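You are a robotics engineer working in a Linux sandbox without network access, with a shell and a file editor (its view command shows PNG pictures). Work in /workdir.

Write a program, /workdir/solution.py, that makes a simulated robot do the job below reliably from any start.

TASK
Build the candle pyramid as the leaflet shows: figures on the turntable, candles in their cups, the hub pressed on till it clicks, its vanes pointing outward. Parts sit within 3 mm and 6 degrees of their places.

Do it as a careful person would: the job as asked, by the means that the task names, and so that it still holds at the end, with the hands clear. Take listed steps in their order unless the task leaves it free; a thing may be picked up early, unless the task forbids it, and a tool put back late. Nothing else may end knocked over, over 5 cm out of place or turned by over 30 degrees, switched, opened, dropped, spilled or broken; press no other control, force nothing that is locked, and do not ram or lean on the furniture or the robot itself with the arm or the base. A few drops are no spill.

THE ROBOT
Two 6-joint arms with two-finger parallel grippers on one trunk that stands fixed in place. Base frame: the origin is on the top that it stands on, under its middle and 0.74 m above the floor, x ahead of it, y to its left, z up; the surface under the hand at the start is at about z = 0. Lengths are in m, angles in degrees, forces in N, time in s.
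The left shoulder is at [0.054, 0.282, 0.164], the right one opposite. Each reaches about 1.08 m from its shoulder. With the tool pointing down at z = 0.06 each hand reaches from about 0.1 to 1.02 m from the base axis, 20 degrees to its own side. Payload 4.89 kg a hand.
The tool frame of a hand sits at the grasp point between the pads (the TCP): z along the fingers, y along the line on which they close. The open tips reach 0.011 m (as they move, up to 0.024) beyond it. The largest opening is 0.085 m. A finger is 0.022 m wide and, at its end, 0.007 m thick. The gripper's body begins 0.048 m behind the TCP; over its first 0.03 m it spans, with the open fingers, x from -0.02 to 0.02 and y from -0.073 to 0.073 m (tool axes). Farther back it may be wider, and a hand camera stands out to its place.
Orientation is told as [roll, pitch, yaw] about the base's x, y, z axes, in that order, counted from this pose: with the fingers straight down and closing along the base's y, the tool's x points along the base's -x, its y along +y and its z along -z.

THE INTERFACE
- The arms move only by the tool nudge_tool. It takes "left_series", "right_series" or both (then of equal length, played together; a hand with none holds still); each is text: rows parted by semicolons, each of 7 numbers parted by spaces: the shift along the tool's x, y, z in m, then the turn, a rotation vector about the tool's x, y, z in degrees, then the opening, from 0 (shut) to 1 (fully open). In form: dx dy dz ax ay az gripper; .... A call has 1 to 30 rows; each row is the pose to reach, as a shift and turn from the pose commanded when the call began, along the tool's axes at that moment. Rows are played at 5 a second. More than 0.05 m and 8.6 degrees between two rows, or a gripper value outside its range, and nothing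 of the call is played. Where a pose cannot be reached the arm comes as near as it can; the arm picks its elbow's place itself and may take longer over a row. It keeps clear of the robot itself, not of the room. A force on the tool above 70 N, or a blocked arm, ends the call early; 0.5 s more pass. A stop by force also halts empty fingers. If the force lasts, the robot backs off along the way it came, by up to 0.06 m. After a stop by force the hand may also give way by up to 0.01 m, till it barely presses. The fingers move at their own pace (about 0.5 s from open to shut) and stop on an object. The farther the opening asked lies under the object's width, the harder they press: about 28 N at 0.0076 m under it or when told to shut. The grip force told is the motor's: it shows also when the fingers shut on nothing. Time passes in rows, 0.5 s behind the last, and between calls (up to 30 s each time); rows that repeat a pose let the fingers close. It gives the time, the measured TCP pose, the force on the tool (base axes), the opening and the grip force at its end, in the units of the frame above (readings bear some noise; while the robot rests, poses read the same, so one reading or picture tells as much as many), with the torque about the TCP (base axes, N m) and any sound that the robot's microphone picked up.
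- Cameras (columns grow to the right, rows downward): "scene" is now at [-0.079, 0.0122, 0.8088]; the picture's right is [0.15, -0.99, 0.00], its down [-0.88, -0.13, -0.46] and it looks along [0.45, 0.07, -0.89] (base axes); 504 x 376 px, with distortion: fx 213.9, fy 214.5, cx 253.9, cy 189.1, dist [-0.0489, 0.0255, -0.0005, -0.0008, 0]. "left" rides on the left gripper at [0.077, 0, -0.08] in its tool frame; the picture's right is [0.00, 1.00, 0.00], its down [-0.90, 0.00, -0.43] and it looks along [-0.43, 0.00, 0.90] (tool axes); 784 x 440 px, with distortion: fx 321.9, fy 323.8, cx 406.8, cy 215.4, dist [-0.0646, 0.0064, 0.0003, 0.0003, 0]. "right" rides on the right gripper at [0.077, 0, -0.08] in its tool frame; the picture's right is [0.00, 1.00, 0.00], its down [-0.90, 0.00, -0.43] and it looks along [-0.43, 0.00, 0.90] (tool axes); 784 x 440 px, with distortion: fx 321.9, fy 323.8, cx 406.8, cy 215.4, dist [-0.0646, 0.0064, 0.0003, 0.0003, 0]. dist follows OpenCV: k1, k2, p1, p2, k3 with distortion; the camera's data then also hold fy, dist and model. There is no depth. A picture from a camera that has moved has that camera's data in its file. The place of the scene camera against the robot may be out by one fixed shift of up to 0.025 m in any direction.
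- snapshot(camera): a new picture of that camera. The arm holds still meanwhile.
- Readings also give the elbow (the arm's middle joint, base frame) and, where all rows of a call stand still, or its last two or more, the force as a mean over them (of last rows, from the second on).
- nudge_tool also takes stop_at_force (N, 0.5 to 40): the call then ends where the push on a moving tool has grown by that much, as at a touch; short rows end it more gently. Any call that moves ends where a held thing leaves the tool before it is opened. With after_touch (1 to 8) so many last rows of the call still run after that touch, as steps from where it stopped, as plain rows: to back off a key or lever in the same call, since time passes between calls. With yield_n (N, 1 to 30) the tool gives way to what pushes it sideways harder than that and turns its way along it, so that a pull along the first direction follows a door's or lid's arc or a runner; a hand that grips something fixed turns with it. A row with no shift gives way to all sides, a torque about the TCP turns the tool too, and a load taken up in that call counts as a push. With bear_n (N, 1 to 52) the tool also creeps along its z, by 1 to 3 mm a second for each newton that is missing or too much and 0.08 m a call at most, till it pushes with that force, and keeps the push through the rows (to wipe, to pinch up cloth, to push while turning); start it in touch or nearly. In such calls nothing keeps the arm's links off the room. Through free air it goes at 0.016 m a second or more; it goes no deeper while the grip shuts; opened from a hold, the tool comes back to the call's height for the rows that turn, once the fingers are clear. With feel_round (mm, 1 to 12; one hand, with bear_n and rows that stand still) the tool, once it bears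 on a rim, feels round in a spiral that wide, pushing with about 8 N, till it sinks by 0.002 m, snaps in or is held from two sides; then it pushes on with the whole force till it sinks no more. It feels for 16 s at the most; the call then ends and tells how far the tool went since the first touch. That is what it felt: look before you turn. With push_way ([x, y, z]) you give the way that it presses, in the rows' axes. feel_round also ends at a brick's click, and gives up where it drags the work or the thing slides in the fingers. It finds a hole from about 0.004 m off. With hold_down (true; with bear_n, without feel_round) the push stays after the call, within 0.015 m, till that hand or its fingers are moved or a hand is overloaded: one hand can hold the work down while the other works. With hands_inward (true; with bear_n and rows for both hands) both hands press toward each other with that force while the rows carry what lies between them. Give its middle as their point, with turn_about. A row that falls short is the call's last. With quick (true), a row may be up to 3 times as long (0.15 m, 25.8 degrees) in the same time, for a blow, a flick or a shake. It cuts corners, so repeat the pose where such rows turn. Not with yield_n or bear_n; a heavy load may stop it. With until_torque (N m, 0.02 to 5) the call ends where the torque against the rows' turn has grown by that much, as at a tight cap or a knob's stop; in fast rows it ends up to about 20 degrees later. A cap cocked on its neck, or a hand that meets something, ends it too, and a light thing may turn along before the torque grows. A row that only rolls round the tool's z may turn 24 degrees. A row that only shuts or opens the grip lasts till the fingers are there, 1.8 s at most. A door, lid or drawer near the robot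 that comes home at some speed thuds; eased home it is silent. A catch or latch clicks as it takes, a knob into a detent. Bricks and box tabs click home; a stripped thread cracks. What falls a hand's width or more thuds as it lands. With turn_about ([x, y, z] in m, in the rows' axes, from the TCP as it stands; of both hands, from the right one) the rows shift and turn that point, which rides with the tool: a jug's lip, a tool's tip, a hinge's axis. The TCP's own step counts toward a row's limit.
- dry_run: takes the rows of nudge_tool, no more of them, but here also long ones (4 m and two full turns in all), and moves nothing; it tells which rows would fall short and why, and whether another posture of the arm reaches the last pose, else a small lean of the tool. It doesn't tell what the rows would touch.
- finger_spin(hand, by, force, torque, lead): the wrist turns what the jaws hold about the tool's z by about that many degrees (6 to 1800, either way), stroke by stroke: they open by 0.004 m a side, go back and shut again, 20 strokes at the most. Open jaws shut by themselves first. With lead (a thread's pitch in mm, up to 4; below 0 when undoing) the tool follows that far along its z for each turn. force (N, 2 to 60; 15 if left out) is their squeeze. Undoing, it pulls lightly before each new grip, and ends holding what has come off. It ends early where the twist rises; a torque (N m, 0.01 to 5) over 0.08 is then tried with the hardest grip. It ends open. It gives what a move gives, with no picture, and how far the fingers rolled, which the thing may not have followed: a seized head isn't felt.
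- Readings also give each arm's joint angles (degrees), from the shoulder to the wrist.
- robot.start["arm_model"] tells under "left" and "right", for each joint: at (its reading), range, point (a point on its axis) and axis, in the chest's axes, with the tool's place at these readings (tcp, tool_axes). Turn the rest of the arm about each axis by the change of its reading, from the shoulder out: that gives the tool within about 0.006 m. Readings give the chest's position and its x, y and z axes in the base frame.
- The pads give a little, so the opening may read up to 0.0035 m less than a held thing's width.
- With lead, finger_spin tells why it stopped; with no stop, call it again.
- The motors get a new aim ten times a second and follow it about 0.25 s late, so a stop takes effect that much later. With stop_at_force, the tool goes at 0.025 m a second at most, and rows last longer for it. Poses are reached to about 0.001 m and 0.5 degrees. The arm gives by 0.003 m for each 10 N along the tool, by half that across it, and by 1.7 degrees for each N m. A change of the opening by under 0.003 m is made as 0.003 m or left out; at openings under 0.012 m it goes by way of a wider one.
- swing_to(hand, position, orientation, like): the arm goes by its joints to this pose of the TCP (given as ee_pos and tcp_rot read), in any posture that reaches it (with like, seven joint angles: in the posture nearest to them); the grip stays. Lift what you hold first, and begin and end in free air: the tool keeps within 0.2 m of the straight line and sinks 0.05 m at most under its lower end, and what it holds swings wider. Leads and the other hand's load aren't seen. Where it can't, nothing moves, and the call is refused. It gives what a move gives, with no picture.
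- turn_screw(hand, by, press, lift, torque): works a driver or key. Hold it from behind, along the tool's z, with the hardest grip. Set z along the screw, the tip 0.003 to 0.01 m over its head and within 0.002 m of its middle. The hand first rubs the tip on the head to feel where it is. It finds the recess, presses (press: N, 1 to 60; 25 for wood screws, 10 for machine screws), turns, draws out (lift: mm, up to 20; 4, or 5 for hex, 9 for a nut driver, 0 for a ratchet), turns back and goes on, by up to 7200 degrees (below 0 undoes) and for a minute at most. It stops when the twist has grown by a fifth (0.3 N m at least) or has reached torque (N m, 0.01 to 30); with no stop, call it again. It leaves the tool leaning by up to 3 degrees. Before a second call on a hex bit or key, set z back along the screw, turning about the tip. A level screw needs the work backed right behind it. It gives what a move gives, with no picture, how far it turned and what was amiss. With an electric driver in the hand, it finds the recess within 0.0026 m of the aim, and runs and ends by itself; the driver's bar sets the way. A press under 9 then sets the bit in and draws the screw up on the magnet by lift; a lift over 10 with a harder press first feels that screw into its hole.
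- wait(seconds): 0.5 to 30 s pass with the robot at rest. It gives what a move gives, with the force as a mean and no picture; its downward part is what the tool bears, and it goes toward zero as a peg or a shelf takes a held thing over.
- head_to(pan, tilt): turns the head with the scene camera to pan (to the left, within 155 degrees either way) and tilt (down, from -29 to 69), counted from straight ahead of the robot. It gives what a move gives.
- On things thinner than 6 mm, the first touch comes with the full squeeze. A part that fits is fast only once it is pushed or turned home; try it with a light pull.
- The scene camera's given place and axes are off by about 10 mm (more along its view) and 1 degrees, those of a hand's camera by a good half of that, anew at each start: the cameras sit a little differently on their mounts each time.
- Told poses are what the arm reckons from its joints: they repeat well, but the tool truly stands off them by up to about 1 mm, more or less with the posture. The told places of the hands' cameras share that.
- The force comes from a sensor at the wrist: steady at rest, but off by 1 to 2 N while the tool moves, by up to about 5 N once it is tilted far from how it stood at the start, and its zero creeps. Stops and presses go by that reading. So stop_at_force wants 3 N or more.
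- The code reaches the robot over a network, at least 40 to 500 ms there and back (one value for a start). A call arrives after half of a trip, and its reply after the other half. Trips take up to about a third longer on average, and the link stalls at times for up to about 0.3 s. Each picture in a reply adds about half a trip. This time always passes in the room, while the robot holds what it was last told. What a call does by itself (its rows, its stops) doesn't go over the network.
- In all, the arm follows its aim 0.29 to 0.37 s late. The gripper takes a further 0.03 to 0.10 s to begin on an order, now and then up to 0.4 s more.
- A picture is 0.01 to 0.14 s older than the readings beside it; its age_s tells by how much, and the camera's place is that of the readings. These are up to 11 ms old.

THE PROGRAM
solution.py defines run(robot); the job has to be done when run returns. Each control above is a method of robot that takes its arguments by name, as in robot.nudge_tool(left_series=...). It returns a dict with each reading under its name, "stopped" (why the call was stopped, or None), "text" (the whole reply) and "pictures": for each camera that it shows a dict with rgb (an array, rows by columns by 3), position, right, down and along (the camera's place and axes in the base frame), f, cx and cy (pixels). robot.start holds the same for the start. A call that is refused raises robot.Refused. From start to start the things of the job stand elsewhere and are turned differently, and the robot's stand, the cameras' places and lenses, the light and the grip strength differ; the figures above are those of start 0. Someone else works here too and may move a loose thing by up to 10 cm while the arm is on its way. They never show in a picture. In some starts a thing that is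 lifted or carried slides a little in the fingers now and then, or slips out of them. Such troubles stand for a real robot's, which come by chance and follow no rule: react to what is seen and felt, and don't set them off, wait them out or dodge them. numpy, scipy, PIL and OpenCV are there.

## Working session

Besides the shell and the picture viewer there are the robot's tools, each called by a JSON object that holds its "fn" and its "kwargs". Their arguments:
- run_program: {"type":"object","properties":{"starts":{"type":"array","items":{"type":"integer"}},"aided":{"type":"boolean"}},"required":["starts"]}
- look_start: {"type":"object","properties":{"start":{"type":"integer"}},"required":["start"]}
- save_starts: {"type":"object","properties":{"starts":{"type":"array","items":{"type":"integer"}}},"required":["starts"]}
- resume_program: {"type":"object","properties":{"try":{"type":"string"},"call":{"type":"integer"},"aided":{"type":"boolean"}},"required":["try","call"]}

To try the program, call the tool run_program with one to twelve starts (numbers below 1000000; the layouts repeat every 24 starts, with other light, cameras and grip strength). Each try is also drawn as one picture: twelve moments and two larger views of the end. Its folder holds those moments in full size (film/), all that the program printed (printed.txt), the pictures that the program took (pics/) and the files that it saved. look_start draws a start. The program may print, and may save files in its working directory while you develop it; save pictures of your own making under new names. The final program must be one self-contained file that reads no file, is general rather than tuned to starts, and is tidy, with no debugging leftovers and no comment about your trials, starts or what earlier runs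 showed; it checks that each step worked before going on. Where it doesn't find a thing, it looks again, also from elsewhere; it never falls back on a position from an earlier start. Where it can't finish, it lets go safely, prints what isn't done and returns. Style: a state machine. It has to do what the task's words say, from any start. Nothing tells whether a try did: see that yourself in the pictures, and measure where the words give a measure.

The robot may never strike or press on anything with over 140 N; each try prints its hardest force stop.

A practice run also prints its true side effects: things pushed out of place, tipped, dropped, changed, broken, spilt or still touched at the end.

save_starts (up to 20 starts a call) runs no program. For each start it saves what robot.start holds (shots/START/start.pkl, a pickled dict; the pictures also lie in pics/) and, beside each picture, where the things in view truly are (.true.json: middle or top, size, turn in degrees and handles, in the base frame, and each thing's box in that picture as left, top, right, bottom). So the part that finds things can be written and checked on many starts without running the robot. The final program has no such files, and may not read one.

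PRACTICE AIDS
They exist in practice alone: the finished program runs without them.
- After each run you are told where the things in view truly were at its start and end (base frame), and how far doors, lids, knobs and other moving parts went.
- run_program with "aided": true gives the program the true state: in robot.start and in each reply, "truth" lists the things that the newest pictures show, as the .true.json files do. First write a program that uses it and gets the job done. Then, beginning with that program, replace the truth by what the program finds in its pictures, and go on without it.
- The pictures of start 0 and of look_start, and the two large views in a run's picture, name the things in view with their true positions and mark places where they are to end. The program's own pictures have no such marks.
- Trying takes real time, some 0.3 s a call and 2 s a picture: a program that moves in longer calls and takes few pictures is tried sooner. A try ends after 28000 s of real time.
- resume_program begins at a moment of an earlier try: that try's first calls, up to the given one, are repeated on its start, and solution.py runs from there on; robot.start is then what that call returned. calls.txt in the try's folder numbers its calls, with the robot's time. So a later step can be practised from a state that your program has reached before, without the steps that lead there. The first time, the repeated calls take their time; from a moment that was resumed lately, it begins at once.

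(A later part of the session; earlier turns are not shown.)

View /workdir/runs/025_start55/film.png

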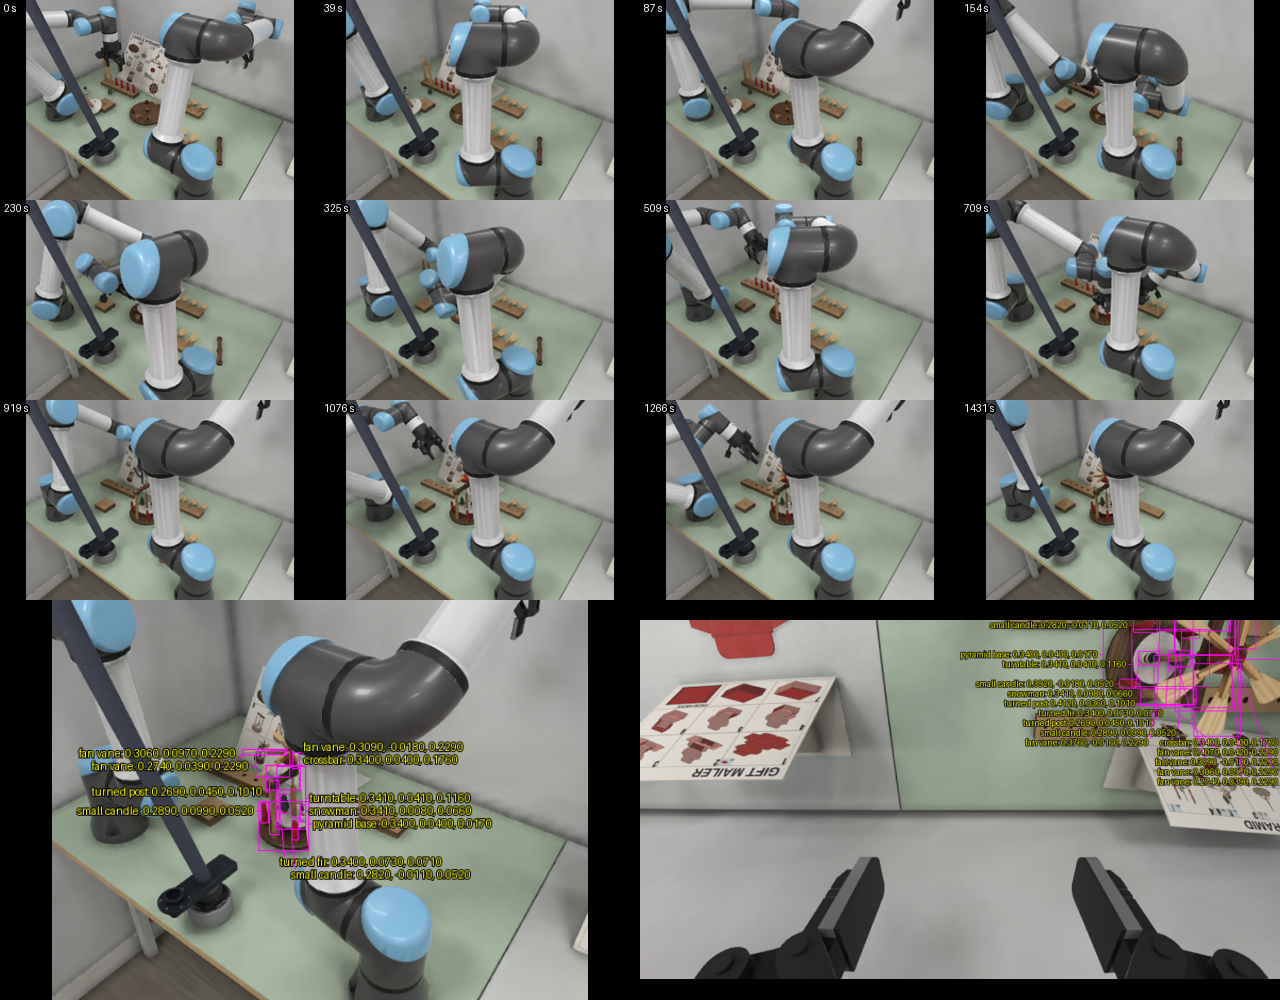

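```bash
cd /workdir && wc -l src/* && cat src/a_geometry.py src/b_shapes.py
```

```text
  133 src/a_geometry.py
  206 src/b_shapes.py
  417 src/c_vision.py
   89 src/d_kinematics.py
   93 src/e_arm.py
  126 src/f_room.py
  230 src/g_cell.py
   99 src/h_steps.py
  284 src/j_job.py
 1677 total
"""Builds the candle pyramid in the order of its leaflet.

The hand cameras are calibrated on the base's sockets. Parts are found by fitting
their outlines to the pictures. One hand carries a part while the other watches it
from the side; the part is lined up in both views, lowered by touch and checked.
Lengths are in metres unless a table says millimetres; poses are 4 x 4 matrices.
"""
import bisect
import collections
import copy
import enum
import functools
import itertools

import cv2
import numpy as np
from scipy.spatial import ConvexHull
from scipy.spatial.transform import Rotation

MM = 0.001
UP = np.array([0.0, 0.0, 1.0])


# ---------------------------------------------------------------- poses

def shift(x=0.0, y=0.0, z=0.0):
    pose = np.eye(4)
    pose[:3, 3] = x, y, z
    return pose


def turn(axis, degrees):
    pose = np.eye(4)
    i, j = {"x": (1, 2), "y": (2, 0), "z": (0, 1)}[axis]
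    c, s = np.cos(np.radians(degrees)), np.sin(np.radians(degrees))
    pose[i, i], pose[i, j], pose[j, i], pose[j, j] = c, -s, s, c
    return pose


def inverse(pose):
    return np.linalg.inv(pose)


def apply(pose, points):
    """Points (n, 3) carried by one pose or by a stack of poses."""
    return points @ np.swapaxes(pose[..., :3, :3], -1, -2) + pose[..., None, :3, 3]


def point(pose, local):
    return pose[:3, :3] @ local + pose[:3, 3]


def length(vectors):
    return np.sqrt(np.einsum("...i,...i", vectors, vectors))


def unit(vectors):
    return vectors / (length(vectors)[..., None] + 1e-12)


def motion(step, pivot):
    """The motion(s) that turn about a pivot by step[3:] (radians) and shift by step[:3]."""
    step = np.asarray(step, float)
    rotation = Rotation.from_rotvec(step[..., 3:]).as_matrix()
    result = np.zeros(step.shape[:-1] + (4, 4))
    result[..., :3, :3] = rotation
    result[..., :3, 3] = step[..., :3] + pivot - rotation @ pivot
    result[..., 3, 3] = 1.0
    return result


def difference(start, end, local=np.zeros(3)):
    """The step that takes a point of one pose, and its axes, to the other pose."""
    rotation = Rotation.from_matrix(end[:3, :3] @ start[:3, :3].T).as_rotvec()
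    return np.r_[point(end, local) - point(start, local), rotation]


def line(start, end, shares):
    """Poses at these shares of the straight way between two poses."""
    return motion(np.outer(shares, difference(start, end)), start[:3, 3]) @ start


def angle_between(a, b):
    return np.degrees(np.arccos(np.clip(np.sum(unit(a) * unit(b), -1), -1.0, 1.0)))


def heading(pose):
    return np.degrees(np.arctan2(pose[1, 0], pose[0, 0]))


def aligned(pose, goal):
    """The goal's place and z axis, reached from a pose by the least turn."""
    axis = unit(np.cross(pose[:3, 2], goal[:3, 2]))
    swing = axis * np.radians(angle_between(pose[:3, 2], goal[:3, 2]))
    return motion(np.r_[goal[:3, 3] - pose[:3, 3], swing], pose[:3, 3]) @ pose


def spread(reach, step):
    count = int(round(reach / step))
    return np.arange(-count, count + 1) * step


TOOL_DOWN = np.diag([-1.0, 1.0, -1.0, 1.0])
CAMERA_IN_TOOL = shift(0.077, 0.0, -0.08) @ turn("y", -25.5) @ turn("z", 90)


def tool_pose(place, yaw=0.0, pitch=0.0):
    return shift(*place) @ turn("z", yaw) @ turn("y", pitch) @ TOOL_DOWN


def viewing_pose(target, distance, yaw, pitch):
    """The tool pose whose camera has the target in its middle."""
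    pose = tool_pose(target, yaw, pitch)
    pose[:3, 3] -= pose[:3, :3] @ point(CAMERA_IN_TOOL, UP * distance)
    return pose


def shifted(pose, way, *distances):
    return [shift(*way * distance) @ pose for distance in distances]


def backed_off(pose, *distances):
    return shifted(pose, -pose[:3, 2], *distances)


def raised(pose, *heights):
    return shifted(pose, UP, *heights)


def spins(count):
    return [turn("z", 360 * k / count) for k in range(count)]



# ---------------------------------------------------------------- shapes of the parts

def thinned(points, spacing):
    """The first of the points in each cell of a grid."""
    cells = np.floor(points[:, :3] / spacing) @ [1.0, 1e4, 1e8]
    return points[np.unique(cells, return_index=True)[1]]


class Solid:
    """A convex piece of one colour, given by its corners in millimetres."""

    def __init__(self, colour, corners):
        hull = ConvexHull(np.array(corners, float) * MM)
        self.colour = colour
        self.corners = hull.points[hull.vertices]
        self.planes = np.unique(hull.equations.round(6), axis=0)
        self.low, self.high = self.corners.min(0), self.corners.max(0)
        self.middle = (self.low + self.high) / 2
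        self.area, self.faces = hull.area, hull.points[hull.simplices]

    def skin(self):
        """Points all over the surface."""
        spacing = np.clip(np.sqrt(self.area) / 14, 0.005, 0.018)
        count = int(length(self.high - self.low) / spacing) + 2
        shares = np.array([(i, j, count - i - j) for i in range(count + 1) for j in range(count + 1 - i)]) / count
        return thinned(np.r_[self.corners, (shares @ self.faces).reshape(-1, 3)], spacing)

    def distance(self, points):
        result = length(np.maximum(np.abs(points - self.middle) - (self.high - self.low) / 2, 0.0))
        if len(self.planes) > 6:
            near = result < 0.03
            result[near] = np.maximum(result[near], (points[near] @ self.planes[:, :3].T + self.planes[:, 3]).max(1))
        return result

    def crossing(self, origins, rays):
        """How far along each ray it enters the solid; infinite where it misses."""
        depth = origins @ self.planes[:, :3].T + self.planes[:, 3] + 0.15 * MM
        rate = rays @ self.planes[:, :3].T + 1e-12
        enter = np.where(rate < 0, -depth / rate, 0.0).max(1)
        leave = np.where(rate > 0, -depth / rate, np.inf).min(1)
        return np.where((0 < enter) & (enter < leave), enter, np.inf)


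def circle(radius, z, x=0.0, y=0.0):
    count = int(np.clip(2 * radius, 16, 64))
    angles = np.arange(count) * 2 * np.pi / count
    radius *= 1 + (np.pi / count) ** 2 / 4
    return np.c_[x + radius * np.cos(angles), y + radius * np.sin(angles), np.full(count, z)]


def lathe(colour, profile, x=0.0, y=0.0):
    """A turned solid from (height, radius) pairs."""
    return Solid(colour, np.concatenate([circle(radius, z, x, y) for z, radius in profile]))


def drum(colour, radius, low, high, x=0.0, y=0.0):
    return lathe(colour, [(low, radius), (high, radius)], x, y)


def ball(colour, radius, centre, low, high):
    angles = np.linspace(*np.arcsin((np.array([low, high]) - centre) / radius), 8)
    return lathe(colour, zip(centre + radius * np.sin(angles), radius * np.cos(angles)))


def brick(colour, *ranges):
    return Solid(colour, list(itertools.product(*ranges)))


class Kind:
    """What a thing looks like. Its first solid is the one that is looked for first.

    rims are edges on its flat faces, anticlockwise as seen from outside. turns tells in how many
    ways it looks the same about its z axis (0: round). stands are the ways in which it is laid
    out and lies those in which it may come to rest after a fall: (roll, pitch, millimetres up).
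    """

    def __init__(self, name, count, solids, rims=(), turns=0, stands=((0, 0, 0),), lies=(), convincing=0.58):
        self.name, self.count, self.solids, self.turns, self.convincing = name, count, solids, turns, convincing
        self.rims = [np.array(rim) * MM for rim in rims]
        self.corners = np.concatenate([solid.corners for solid in solids])
        self.middle = (self.corners.min(0) + self.corners.max(0)) / 2
        self.radius = length(self.corners - self.middle).max()
        self.stands, self.lies = ([self._resting(*way) for way in ways] for ways in (stands, lies))

    def skin(self):
        return np.concatenate([solid.skin() for solid in self.solids])

    def _resting(self, roll, pitch, height):
        pose = turn("y", pitch) @ turn("x", roll)
        return shift(z=height * MM - apply(pose, self.corners)[:, 2].min()) @ pose


CUPS = [(x, y) for x in (55.15, -55.15) for y in (55.15, -55.15)]
SOCKETS = [(72.0, 0.0), (-72.0, 0.0)]
PEGS = [(0.0, -33.0), (0.0, 33.0)]
VANE_HOLE = np.array([[3.6, 3.6, 0], [-3.6, 3.6, 0], [-3.6, -3.6, 0], [3.6, -3.6, 0]]) + [17.5, 0, 24]
BLADE = np.array([[x, side * y, z] for x, y in ((32, 7.6), (91, 19.3), (98, 16.1), (101.7, 9.9))
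                  for side in (-1, 1) for z in (-1, 1)])

BASE = Kind("base", 1,
            [lathe("walnut", [(0, 96), (12, 96), (16, 92)]), drum("brass", 10.1, 16, 34)]
            + [drum("brass", 10.6, 16, 29, *at) for at in CUPS]
            + [drum("wood", 11.1, 16, 32, *at) for at in SOCKETS],
            [circle(radius, 34) for radius in (10.1, 2.8)]
            + [circle(radius, 29, *at) for at in CUPS for radius in (10.6, 6.9)]
            + [circle(radius, 32, *at) for at in SOCKETS for radius in (11.1, 4.8)], turns=2)
TURNTABLE = Kind("turntable", 1,
                 [drum("white", 51.7, 21.5, 27.5), lathe("wood", [(27.5, 6.9), (111, 6.9), (117, 3)]),
                  lathe("steel", [(0, 2), (2, 3), (21.5, 3)]), lathe("steel", [(117, 3), (195, 3), (200, 1.2)])]
                 + [lathe("wood", [(27.5, 2.4), (36.5, 2.4), (38, 1.4)], *at) for at in PEGS],
                 turns=2, stands=[(0, 0, 8), (0, 0, 0), (0, 23.4, 0)], lies=[(0, 106.5, 0)])
SNOWMAN = Kind("snowman", 1,
               [lathe("black", [(35.5, 5.9), (45, 6.45)]), drum("black", 9.4, 34, 35.5), drum("red", 8.75, 18.6, 22),
                ball("snow", 12.5, 9.1, 0, 21), ball("snow", 9.05, 27, 22, 34.5)], lies=[(0, 98, 0)], convincing=0.5)
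FIR = Kind("fir", 1,
           [lathe("green", [(13, 14.3), (15.1, 14.3), (27, 6.7)]), lathe("green", [(27, 11.4), (29, 11.4), (40, 4.9)]),
            lathe("green", [(40, 8.4), (42, 8.4), (56, 0.8)]), drum("wood", 8.9, 0, 13)],
           lies=[(0, 102, 0), (0, 70, 0)])
POST = Kind("post", 2,
            [lathe("wood", [(42, 7), (85, 8), (128, 7)]), drum("wood", 7.9, 16, 30), drum("wood", 7.9, 141, 158),
             lathe("wood", [(30, 7), (36, 8.1), (42, 7)]), lathe("wood", [(128, 7), (134.5, 8.1), (141, 7)]),
             lathe("wood", [(0.3, 4), (1.8, 4.8), (16, 4.8)]), lathe("wood", [(158, 5), (168.2, 5), (170.3, 3.7)])],
            stands=[(0, 0, 8)], lies=[(0, 90, 0)])
CROSSBAR = Kind("crossbar", 1,
                [brick("walnut", (-72, 72), (-9, 9), (0, 12))] + [drum("walnut", 12.7, 0, 12, x) for x in (-72, 0, 72)],
                [circle(radius, 12, x) for x, radius in ((-72, 5.1), (0, 3.3), (72, 5.1))],
                turns=2, lies=[(90, 0, 0)])
CANDLE = Kind("candle", 4, [lathe("red", [(0, 5.3), (2.5, 6.8), (66, 6.8), (72, 2)])],
              stands=[(0, 0, 8)], lies=[(0, 90, 0)])
HUB = Kind("hub", 1, [drum("red", 25.5, 8, 24), drum("red", 8, 0, 8)],
           [apply(turn("z", 60 * k), VANE_HOLE) for k in range(6)], turns=6, lies=[(0, 90, 0), (0, 180, 0)])
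VANE = Kind("vane", 6,
            [Solid("pale wood", apply(turn("x", 31.4), BLADE) + [0, 0, 18]),
             brick("wood", (-4, 42), (-4, 4), (12, 24)), brick("wood", (-3.3, 3.3), (-3.3, 3.3), (0, 12))],
            turns=1, stands=[(-3.5, 16, 0)])
BLOCK = Kind("block", 1, [brick("wood", (-40, 40), (-40, 40), (0, 26))], turns=4, convincing=0.5)
LONG_RACK = Kind("long rack", 6, [brick("wood", (-23.5, 23.5), (-28, 28), (0, 24))], turns=2)
VANE_RACK = Kind("vane rack", 6, [brick("wood", (-31.5, 31.5), (-30, 30), (0, 20))], turns=2)
LEAFLET = Kind("leaflet", 1, [Solid("white", [(x, y, z) for x, z in ((0, 0), (4, 0), (150, 262), (147, 264))
                                              for y in (-211, 211)])], turns=1, convincing=0.3)
PROP = Kind("leaflet's prop", 1, [Solid("white", [(x, y, z) for x, z in ((0, 0), (195, 0), (115, 200))
                                                  for y in (-211, 211)])])
MAST = Kind("mast", 1,
            [drum("black", 56, 0, 42), brick("black", (-38, 38), (-38, 38), (42, 89)),
             brick("black", (-130, 72), (-27, 27), (89, 108)), drum("black", 105, 720, 880, -125),
             Solid("black", np.r_[circle(24, 108, -3), circle(35, 730, -150)])])
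PALM = Kind("palm", 2, [brick("black", (back, front), (-y, y), (low, high)) for back, front, y, low, high in (
    (-20, 20, 70, -80, -48), (-34, 34, 44, -100, -78), (-55, -30, 18, -125, -82),
    (62, 102, 20, -120, -78), (30, 80, 20, -130, -96))] + [drum("black", 41, -260, -100)])


def finger_tip(width):
    """How far the finger tips stand beyond the grasp point at an opening, both in millimetres."""
    return np.sqrt(57.15 ** 2 - (width / 2 - 5) ** 2) - 33


@functools.lru_cache(None)
def hand_kinds(width):
    """The pads, the finger links and the palm in the tool frame, opened by whole millimetres."""
    half, tip = width / 2, finger_tip(width)
    pads = [(11, half, half + 7.5, tip - 5, tip), (11, half, half + 14, tip - 37, tip - 5)]
    links = [(17, half + 1, half + 32, tip - 54, tip - 37), (19.5, min(half + 3, 12), min(half + 52, 73), -80, tip - 54)]
    return [Kind("fingers", 2, [brick("black", (-x, x), (side * near, side * far), (low, high))
                                for x, near, far, low, high in bricks for side in (-1, 1)])
            for bricks in (pads, links)] + [PALM]


def nearest_alike(kind, pose, near):
    """Of the poses in which a thing looks as it does at one, the nearest to another."""
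    if not kind.turns:
        return aligned(near, pose)
    return max((pose @ spin for spin in spins(kind.turns)), key=lambda each: each[:3, 0] @ near[:3, 0])


class Thing:
    """Something of a known kind at a pose. It moves with its host: the part or the arm that carries it."""

    def __init__(self, kind, pose):
        self.kind, self.local, self.host = kind, pose, None

    @property
    def pose(self):
        return self.host.pose @ self.local if self.host else self.local

    @pose.setter
    def pose(self, pose):
        self.local = inverse(self.host.pose) @ pose if self.host else pose

    def attach(self, host):
        self.host, self.pose = host, self.pose

    def rides_on(self, other):
        return self is other or isinstance(self.host, Thing) and self.host.rides_on(other)

    @property
    def middle(self):
        return point(self.pose, self.kind.middle)

    @property
    def frame(self):
        """The axes in which its doubt is told."""
        return shift(*self.pose[:3, 3])
```

```bash
cd /workdir && cat src/c_vision.py
```

```text
# ---------------------------------------------------------------- vision

# Log red/green, log blue/green and log brightness against the table's: middles and spreads.
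COLOURS = {
    "table": ((0.0, 0.0, -0.2), (0.05, 0.06, 0.9)),
    "white": ((0.09, 0.08, 0.0), (0.07, 0.08, 0.9)),
    "snow": ((0.08, 0.07, -0.5), (0.08, 0.09, 1.4)),
    "steel": ((0.07, 0.05, -0.3), (0.1, 0.12, 1.2)),
    "black": ((0.07, 0.1, -1.6), (0.12, 0.12, 0.9)),
    "wood": ((0.3, -0.22, -0.35), (0.14, 0.16, 1.0)),
    "pale wood": ((0.235, -0.155, 0.0), (0.055, 0.08, 0.8)),
    "walnut": ((0.31, -0.11, -1.0), (0.14, 0.13, 0.8)),
    "brass": ((0.35, -0.8, -0.4), (0.3, 0.45, 1.5)),
    "red": ((1.0, 0.05, -1.2), (0.62, 0.25, 1.3)),
    "green": ((-0.31, -0.17, -1.0), (0.2, 0.17, 0.9)),
}


def tints(rgb):
    logs = np.log(rgb + 6.0)
    return np.stack([logs[..., 0] - logs[..., 1], logs[..., 2] - logs[..., 1], logs[..., 1]], -1)


def table_tint(rgb):
    """The colour of the table, which fills the greenest part of a picture from above."""
    pixels = tints(rgb[rgb[..., 1] > 60].astype(np.float32))
    greenness = pixels[:, 0] + pixels[:, 1]
    return np.median(pixels[greenness < np.percentile(greenness, 40)], 0)


def camera_pose(picture):
    pose = shift(*picture["position"])
    left, _, right = np.linalg.svd(np.array([picture["right"], picture["down"], picture["along"]]).T)
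    pose[:3, :3] = left @ right
    return pose


def sample(image, pixels):
    return cv2.remap(image, pixels.astype(np.float32), None, cv2.INTER_CUBIC, borderMode=cv2.BORDER_REPLICATE)


def convex_loop(flat):
    return cv2.convexHull(np.ascontiguousarray(flat, np.float32), clockwise=True, returnPoints=False).ravel()


def trace(loop, flat, spacing, most):
    """Points of a closed loop, evenly spaced in its flat picture, each with a second point just ahead."""
    ends = np.r_[0.0, np.cumsum(length(np.roll(flat, -1, 0) - flat))]
    count = int(np.clip(ends[-1] / spacing, 6, most))
    places = np.interp((np.arange(count) + 0.5) / count * ends[-1], ends, np.arange(len(ends)))
    index = np.minimum(places.astype(int), len(loop) - 1)
    sides = (np.roll(loop, -1, 0) - loop)[index]
    points = loop[index] + (places - index)[:, None] * sides
    return np.stack([points, points + 1e-4 * unit(sides)], 1)


class Shot:
    """One picture of a hand camera, and the hands as they stood when it was taken."""

    def __init__(self, picture, mount, table, hands):
        self.told = camera_pose(picture)
        self.pose = self.told @ mount
        self.hands = hands
        self.lens = [float(value) for value in (*map(picture.get, ("f", "fy", "cx", "cy")), *picture["dist"])]
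        smooth = cv2.GaussianBlur(picture["rgb"].astype(np.float32), (0, 0), 0.7)
        self.image = (16 * (2.0 * smooth - smooth.mean(2, keepdims=True))).astype(np.int16)
        self.size = np.array(smooth.shape[1::-1])
        colours = tints(smooth) - table
        self.likeness = {name: np.uint8(255 / (1 + length((colours - np.float32(middle)) / np.float32(width)) ** 4))
                         for name, (middle, width) in COLOURS.items()}
        dark = (self.likeness["black"] > 100).astype(np.uint8)
        self.open_view = np.pad(1 - cv2.dilate(cv2.erode(dark, np.ones((23, 23))), np.ones((31, 31)))[1:-1, 1:-1], 1)

    @property
    def frame(self):
        return self.pose

    def local(self, points):
        return (points - self.pose[:3, 3]) @ self.pose[:3, :3]

    def columns_and_rows(self, points):
        view = inverse(self.pose).astype(points.dtype)
        x, y, z = (view[:3, :3] @ points.reshape(-1, 3).T + view[:3, 3:]).reshape((3,) + points.shape[:-1])
        z = np.maximum(z, 0.002)
        x, y = x / z, y / z
        fx, fy, cx, cy, k1, k2, p1, p2, k3 = self.lens
        r = x * x + y * y
        gain = 1 + r * (k1 + r * (k2 + r * k3)) + 2 * (p1 * y + p2 * x)
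        return (x * gain + p2 * r) * fx + cx, (y * gain + p1 * r) * fy + cy

    def project(self, points):
        return np.stack(self.columns_and_rows(points), -1)

    def shows(self, pixels):
        return ((pixels > 3) & (pixels < self.size - 4)).all(-1)

    def glance(self, colour, points):
        """How like a colour the picture is at these points, and whether it shows them."""
        column, row = (np.int32(at.clip(0, size - 1) + 0.5)
                       for at, size in zip(self.columns_and_rows(points), self.size.tolist()))
        index = row * self.size[0] + column
        return self.likeness[colour].take(index) / np.float32(255), self.open_view.take(index)

    def without(self, things, kind):
        """The same picture with the colours of a kind toned down where known things show them."""
        result = copy.copy(self)
        result.likeness = {solid.colour: self.likeness[solid.colour].copy() for solid in kind.solids}
        for thing in things:
            for loop, colour in self.loops(thing):
                if colour in result.likeness:
                    corners = np.rint(self.project(apply(thing.pose, loop)).clip(-5000, 5000)).astype(np.int32)
                    cv2.fillPoly(result.likeness[colour], [corners], 90)
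        return result

    def loops(self, thing, rims=()):
        """The outlines of a thing's solids and the rims that face the camera, with their colours."""
        eye = point(inverse(thing.pose), self.pose[:3, 3])
        for solid in thing.kind.solids:
            local = self.local(apply(thing.pose, solid.corners))
            if local[:, 2].min() > 0.02:
                yield solid.corners[convex_loop(local[:, :2] / local[:, 2:])], solid.colour
        for rim in rims:
            if unit(np.cross(rim[1] - rim[0], rim[2] - rim[1])) @ unit(eye - rim[0]) > 0.2:
                yield rim, ""


def hidden(eyes, points, things):
    """Which points cannot be seen from an eye because of these things."""
    result = np.zeros(len(points), bool)
    rays = points - eyes
    for thing in things:
        share = np.clip(np.sum((thing.middle - eyes) * rays, -1) / np.sum(rays * rays, -1), 0.0, 1.0)
        near = ~result & (length(eyes + share[:, None] * rays - thing.middle) < thing.kind.radius)
        if near.any():
            origins, local = apply(inverse(thing.pose), (points - rays)[near]), rays[near] @ thing.pose[:3, :3]
            result[near] = np.min([solid.crossing(origins, local) for solid in thing.kind.solids], 0) < 1
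    return result


class Edges:
    """The edges that one picture shows along the outline of a thing."""

    def __init__(self, shot, thing, others, reach):
        self.shot, self.thing = shot, thing
        self.points, self.normals, colours = self._outline(others, thing.kind.rims if reach < 3 else ())
        self.found, self.weights, self.agreement = np.zeros((0, 2)), np.zeros(0), np.zeros(0)
        if len(self.points):
            self._search(colours, reach)

    def _outline(self, others, rims):
        shot, pose = self.shot, self.thing.pose
        traces = [(trace(loop, shot.project(apply(pose, loop)).clip(-500, 1300), 2.5, 160), colour)
                  for loop, colour in shot.loops(self.thing, rims)]
        pairs = np.concatenate([pairs for pairs, _ in traces] + [np.zeros((0, 2, 3))])
        colours = np.array([colour for pairs, colour in traces for _ in pairs], str)
        points, pixels = pairs[:, 0], shot.project(apply(pose, pairs))
        eye = point(inverse(pose), shot.pose[:3, 3])
        keep = shot.shows(pixels[:, 0])
        for solid in self.thing.kind.solids:
            keep &= solid.crossing(eye, points - eye) > np.where(colours == solid.colour, 9.0, 1.0)
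        blockers = [other for other in list(others) + shot.hands if other is not self.thing]
        keep[keep] = ~hidden(shot.pose[:3, 3], apply(pose, points[keep]), blockers)
        normals = unit(pixels[:, 1] - pixels[:, 0]) @ np.array([[0.0, 1.0], [-1.0, 0.0]])
        return points[keep], normals[keep], colours[keep]

    def _search(self, colours, reach):
        pixels = self.shot.project(apply(self.thing.pose, self.points))
        steps = spread(reach + 2, 0.5)
        lines = pixels[:, None] + steps[:, None] * self.normals[:, None]
        slope = length(np.gradient(sample(self.shot.image, lines) / 16, 0.5, axis=1))
        like = np.ones(slope.shape)
        for colour in set(colours) - {""}:
            like[colours == colour] = sample(self.shot.likeness[colour], lines[colours == colour]) / 255
        before, peak, after, inner, outer = slope[:, 3:-5], slope[:, 4:-4], slope[:, 5:-3], like[:, :-8], like[:, 8:]
        steps = steps[4:-4]
        strength = np.clip((peak - 3) / 12, 0, 1) * (peak >= before) * (peak >= after)
        merit = strength * np.sqrt(peak) * (0.3 + inner) * (1.6 - outer) / (1 + (steps / reach) ** 2)
        best = np.arange(len(pixels)), merit.argmax(1)
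        bend = np.minimum(before[best] - 2 * peak[best] + after[best], -1e-6)
        offsets = steps[best[1]] + np.clip(0.25 * (before[best] - after[best]) / bend, -0.5, 0.5)
        self.found = pixels + offsets[:, None] * self.normals
        self.weights = strength[best] * (0.3 + 0.7 * inner[best])
        self.agreement = np.minimum(2 * strength[best], 1) * np.minimum(2 * inner[best], 1) / (1 + (offsets / 1.2) ** 4)

    def equations(self, movers, tolerance):
        """Weighted rows and misses of the least-squares problem for small motions of the movers."""
        places = apply(self.thing.pose, self.points)
        pixels = self.shot.project(places + np.r_[np.zeros((1, 3)), 1e-5 * np.eye(3)][:, None])
        misses = np.sum((self.found - pixels[0]) * self.normals, 1)
        slopes = np.sum((pixels[1:] - pixels[0]) * self.normals, 2).T / 1e-5
        rows = np.zeros((len(places), len(movers), 6))
        for index, members in enumerate(movers):
            for member in members:
                sign = self.thing.rides_on(member) - (member is self.shot)
                if sign:
                    axes, pivot = member.frame[:3, :3], member.frame[:3, 3]
                    rows[:, index] = sign * np.c_[slopes @ axes, np.cross(places - pivot, slopes) @ axes]
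        weights = np.sqrt(np.abs(self.weights) / (1 + (misses / tolerance) ** 2))
        return rows.reshape(-1, 6 * len(movers)) * weights[:, None], misses * weights


def doubt(across, up, tilt, spin):
    """How far something may be from where it is believed to be: millimetres and degrees."""
    return np.r_[np.array([across, across, up]) * MM, np.radians([tilt, tilt, spin])]


RESTING = doubt(4, 0.2, 0.2, 5)
LEVEL = doubt(30, 0.05, 0.01, 10)
MOUNT_PLAY = doubt(10, 10, 1, 1)
LOOSE = doubt(3, 3, 3, 3)


class Fit:
    """Moves things and cameras until the outlines lie on the edges in the pictures.

    freedoms are pairs of a list of things or shots that move as one, and their doubt.
    """

    def __init__(self, freedoms):
        self.movers = [members for members, _ in freedoms]
        self.doubts = np.concatenate([doubts for _, doubts in freedoms])
        self.moved = np.zeros(len(self.doubts))

    def solve(self, edges, tolerance):
        for _ in range(3):
            rows, misses = map(np.concatenate, zip(*(each.equations(self.movers, tolerance) for each in edges)))
            rows *= self.doubts
            change = np.linalg.solve(rows.T @ rows + np.eye(len(self.doubts)), rows.T @ misses - self.moved)
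            self.moved += change
            for members, step in zip(self.movers, (change * self.doubts).reshape(-1, 6)):
                for member in members:
                    member.pose = member.frame @ motion(step, np.zeros(3)) @ inverse(member.frame) @ member.pose

    def run(self, things, shots, others, reaches=(5, 3, 1.5)):
        for reach in reaches:
            edges = [Edges(shot, thing, others, reach) for shot in shots for thing in things]
            self.solve(edges, reach / 3)
        return edges


def agreement(thing, shots, others, trust=0.0):
    """The share of a thing's visible outline that the pictures bear out; trust where they do not show it."""
    scores = [score for shot in shots for score in Edges(shot, thing, others, 2).agreement]
    return np.mean(scores + [trust] * 10)


def is_gone(thing, shots, others):
    return agreement(thing, shots, others, trust=1.5) < 0.65 * thing.kind.convincing


def probes(kind, pose):
    """For each colour, points of a thing that show it (weights over 0); for the first, also points that do not."""
    dice, table = np.random.default_rng(0), {}
    up = pose[2, :3]
    for solid in kind.solids:
        count = int(np.clip(np.sqrt(solid.area) / 0.006, 4, 16))
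        first, second = dice.choice(solid.corners, (2, count))
        inside = 0.2 * solid.middle + 0.8 * (first + dice.random((count, 1)) * (second - first))
        loop = solid.corners[convex_loop(apply(pose, solid.corners)[:, :2])]
        pairs = trace(loop, apply(pose, loop)[:, :2], 0.015, 16)
        beside = pairs[:, 0] + (0.005 + 0.03 * np.sqrt(solid.area)) * unit(np.cross(up, pairs[:, 1] - pairs[:, 0]))
        for other in kind.solids:
            if other.colour == solid.colour:
                beside = beside[np.isinf(other.crossing(beside + up, -up[None]))]
        for points, sign in ((inside, 1.0), (beside, -0.7))[:1 + (solid.colour == kind.solids[0].colour)]:
            table.setdefault(solid.colour, []).extend(np.r_[at, sign * count / len(points)] for at in points)
    return {colour: np.array(rows) for colour, rows in table.items()}


def resemblance(kind, poses, shots):
    """How well the colours in the pictures go with a thing at each of these poses, from -1 to 1."""
    total, seen = np.zeros(len(poses)), np.zeros(len(poses))
    for colour, rows in probes(kind, poses[0]).items():
        weights = np.float32(rows[:, 3])
        seen += 0.5 * np.abs(weights).sum()
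        for some in np.array_split(np.arange(len(poses)), len(poses) // 300 + 1):
            points = np.float32(apply(poses[some], rows[:, :3]))
            for shot in shots:
                like, shown = shot.glance(colour, points)
                total[some] += ((2 * like - 1) * shown) @ weights
                seen[some] += shown @ np.abs(weights)
    return total / seen


def most_alike(thing, steps, pivot, shots, riders=()):
    """Moves a thing by that one of the steps which suits its colours, and those of its riders, best."""
    moves = motion(np.r_[np.zeros((1, 6)), steps], pivot)
    scores = sum(resemblance(each.kind, moves @ each.pose, shots) for each in (thing, *riders))
    thing.pose = moves[scores.argmax()] @ thing.pose


def level_steps(places, yaws):
    return np.array([[x, y, 0, 0, 0, np.radians(yaw)] for x, y in places for yaw in yaws]).reshape(-1, 6)


def guesses(kind, rest, shots, area, count):
    """The likeliest poses, by colour, of things that rest in this way within an area (low, high)."""
    key = kind.solids[0]
    middle = point(rest, key.middle)
    width = min(cv2.minAreaRect(apply(rest, key.corners)[:, :2].astype(np.float32))[1])
    step = np.clip(width / 5, 0.003, 0.012)
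    grid = np.stack(np.meshgrid(*map(np.arange, *area, (step, step)), middle[2]), -1, dtype=np.float32)[:, :, 0]
    like, shown = np.array([shot.glance(key.colour, grid) for shot in shots]).swapaxes(0, 1)
    evidence = cv2.blur((like * shown).sum(0) / (shown.sum(0) + 0.2), (int(0.5 * width / step) | 1,) * 2).ravel()
    upright = abs(rest[2, 2]) > 0.999
    period = 360 if not upright else 360 / kind.turns if kind.turns else 1
    swing = np.clip(np.degrees(1.5 * step / length((apply(rest, kind.corners) - middle)[:, :2]).max()), 6, 15)
    yaws = np.arange(0, period, swing)
    places = grid.reshape(-1, 3)[np.argsort(-evidence)[:min(60000 // len(yaws), np.sum(evidence > 0.35))]] - middle
    poses = np.tile(motion(level_steps([(0, 0)], yaws), middle) @ rest, (len(places), 1, 1))
    poses[:, :3, 3] += np.repeat(places, len(yaws), 0)
    scores = resemblance(kind, poses, shots) if len(poses) else np.zeros(1)
    for _ in range(count):
        if scores.max() < 0.1:
            return
        thing = Thing(kind, poses[scores.argmax()])
        scores[length(apply(poses, key.middle[None])[:, 0] - point(thing.pose, key.middle)) < max(width, 0.02)] = 0
        finer = level_steps(itertools.product(spread(step, step / 3), repeat=2), spread(swing, swing / 3))
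        most_alike(thing, finer, point(thing.pose, key.middle), shots)
        yield thing


def best_agreeing(thing, poses, shots, others):
    """Puts a thing at that one of the poses which suits the edges best."""
    rest = [other for other in others if other is not thing]
    thing.pose = max(poses, key=lambda pose: agreement(Thing(thing.kind, pose), shots, rest))


def find_spin(thing, shots, others):
    """Tells by the edges how a thing whose outline is round is turned about its own axis."""
    step = {BASE: 90, HUB: 6, TURNTABLE: 5}.get(thing.kind)
    if step:
        near = sorted((shot for shot in shots if shot.shows(shot.project(thing.middle))),
                      key=lambda shot: length(shot.local(thing.middle)))[:3]
        angles = sorted(spread(180 / thing.kind.turns, step)[1:], key=abs)
        best_agreeing(thing, [thing.pose @ turn("z", angle) for angle in angles], near, others)


def settle(thing, shots, others, doubts, reaches=(5, 3, 1.5)):
    """Fits one thing to the pictures, and tells how well it agrees with them."""
    Fit([([thing], doubts)]).run([thing], shots, others, reaches)
    return agreement(thing, shots, others)


def find_slid(thing, tool, shots, others):
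    """Finds a thing again that has slid or swung between the pads of a tool."""
    steps = np.array([np.r_[tool[:3, :3] @ [x, 0, z], tool[:3, 1] * np.radians(angle)] for x, z, angle
                      in itertools.product(spread(0.015, 0.0025), spread(0.02, 0.0025), spread(32, 2))])
    trials = [Thing(thing.kind, thing.pose) for _ in range(3)]
    for trial, some in zip(trials, (steps, steps[length(steps[:, 3:]) < np.radians(5)])):
        most_alike(trial, some, tool[:3, 3], shots)
        settle(trial, shots, [other for other in others if other is not thing], LOOSE, (6, 4, 2.5, 1.5))
    best_agreeing(thing, [trial.pose for trial in trials], shots, others)


def overlap(thing, other):
    middle = apply(inverse(other.pose) @ thing.pose, thing.kind.solids[0].middle[None])
    return other.kind.solids[0].distance(middle)[0] < 0.005


def search(kind, rests, shots, area, others, count):
    """Up to so many things of one kind that the pictures show in an area, besides the known ones."""
    found = []
    reaches = [reach for reach in (20, 13, 9) if reach < 170 * kind.radius] + [6, 4, 3]
    for toned_down, spare in ((True, 2), (False, 2), (True, 8), (False, 16)):
        fresh = [shot.without(others + found, kind) for shot in shots] if toned_down else shots
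        things = [thing for rest in rests for thing in guesses(kind, rest, fresh, area, kind.count + spare)]
        scores = [settle(thing, shots, others + found, RESTING, reaches) for thing in things]
        for index in np.argsort(scores)[::-1]:
            thing = things[index]
            if scores[index] > 0.6 * kind.convincing and not any(overlap(thing, other) for other in others + found):
                find_spin(thing, shots, others)
                if settle(thing, shots, others + found, RESTING, (2, 1.5)) > kind.convincing:
                    found.append(thing)
                if len(found) == count:
                    return found
    return found


def calibrate(views, area):
    """The base, and how each camera truly sits, from pictures of the base: a list for each camera."""
    edges = []
    for shot in sum(views, []):
        for base in guesses(BASE, shift(), [shot], area, 1):
            settle(base, [shot], [], doubt(10, 15, 1.5, 10), (6, 4, 3))
            find_spin(base, [shot], [])
            if settle(base, [shot], [], doubt(10, 15, 1.5, 10)) > 0.65:
                edges.append(Edges(shot, base, [], 2))
    if any(sum(each.shot in shots for each in edges) < 3 for shots in views):
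        return None
    base = Thing(BASE, edges[0].thing.pose)
    base.pose = aligned(base.pose, shift(*base.pose[:2, 3]))
    for each in edges:
        if each.thing.pose[:, 0] @ base.pose[:, 0] < 0:
            each.points = apply(turn("z", 180), each.points)
        each.thing = base
    fit = Fit([([base], LEVEL)] + [(shots, MOUNT_PLAY) for shots in views])
    fit.solve(edges, 30)
    fit.run([base], [each.shot for each in edges], [], (3, 2, 1.5))
    return base


def refine_mounts(views, things):
    """Calibrates the cameras more finely, on all the things whose shapes are well known."""
    marks = [thing for thing in things if thing.kind is not LEAFLET]
    freedoms = [([thing], LEVEL if thing.kind is BASE else doubt(4, 0.3, 0.5, 5)) for thing in marks]
    Fit(freedoms + [(shots, MOUNT_PLAY) for shots in views]).run(marks, sum(views, []), things, (3, 2, 1.5))


def table_area(shots):
    """The nearest right and the farthest left corner of the table."""
    grid = np.stack(np.meshgrid(np.arange(-0.2, 1.1, 0.005), np.arange(-1.0, 1.0, 0.005), 0.0), -1)[:, :, 0]
    votes = sum(np.prod(shot.glance("table", grid), 0) > 0.5 for shot in shots)
    top = cv2.morphologyEx((votes > 0).astype(np.uint8), cv2.MORPH_OPEN, np.ones((7, 7)))
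    return np.percentile(grid[top > 0, :2], (0.5, 99.5), axis=0)
```

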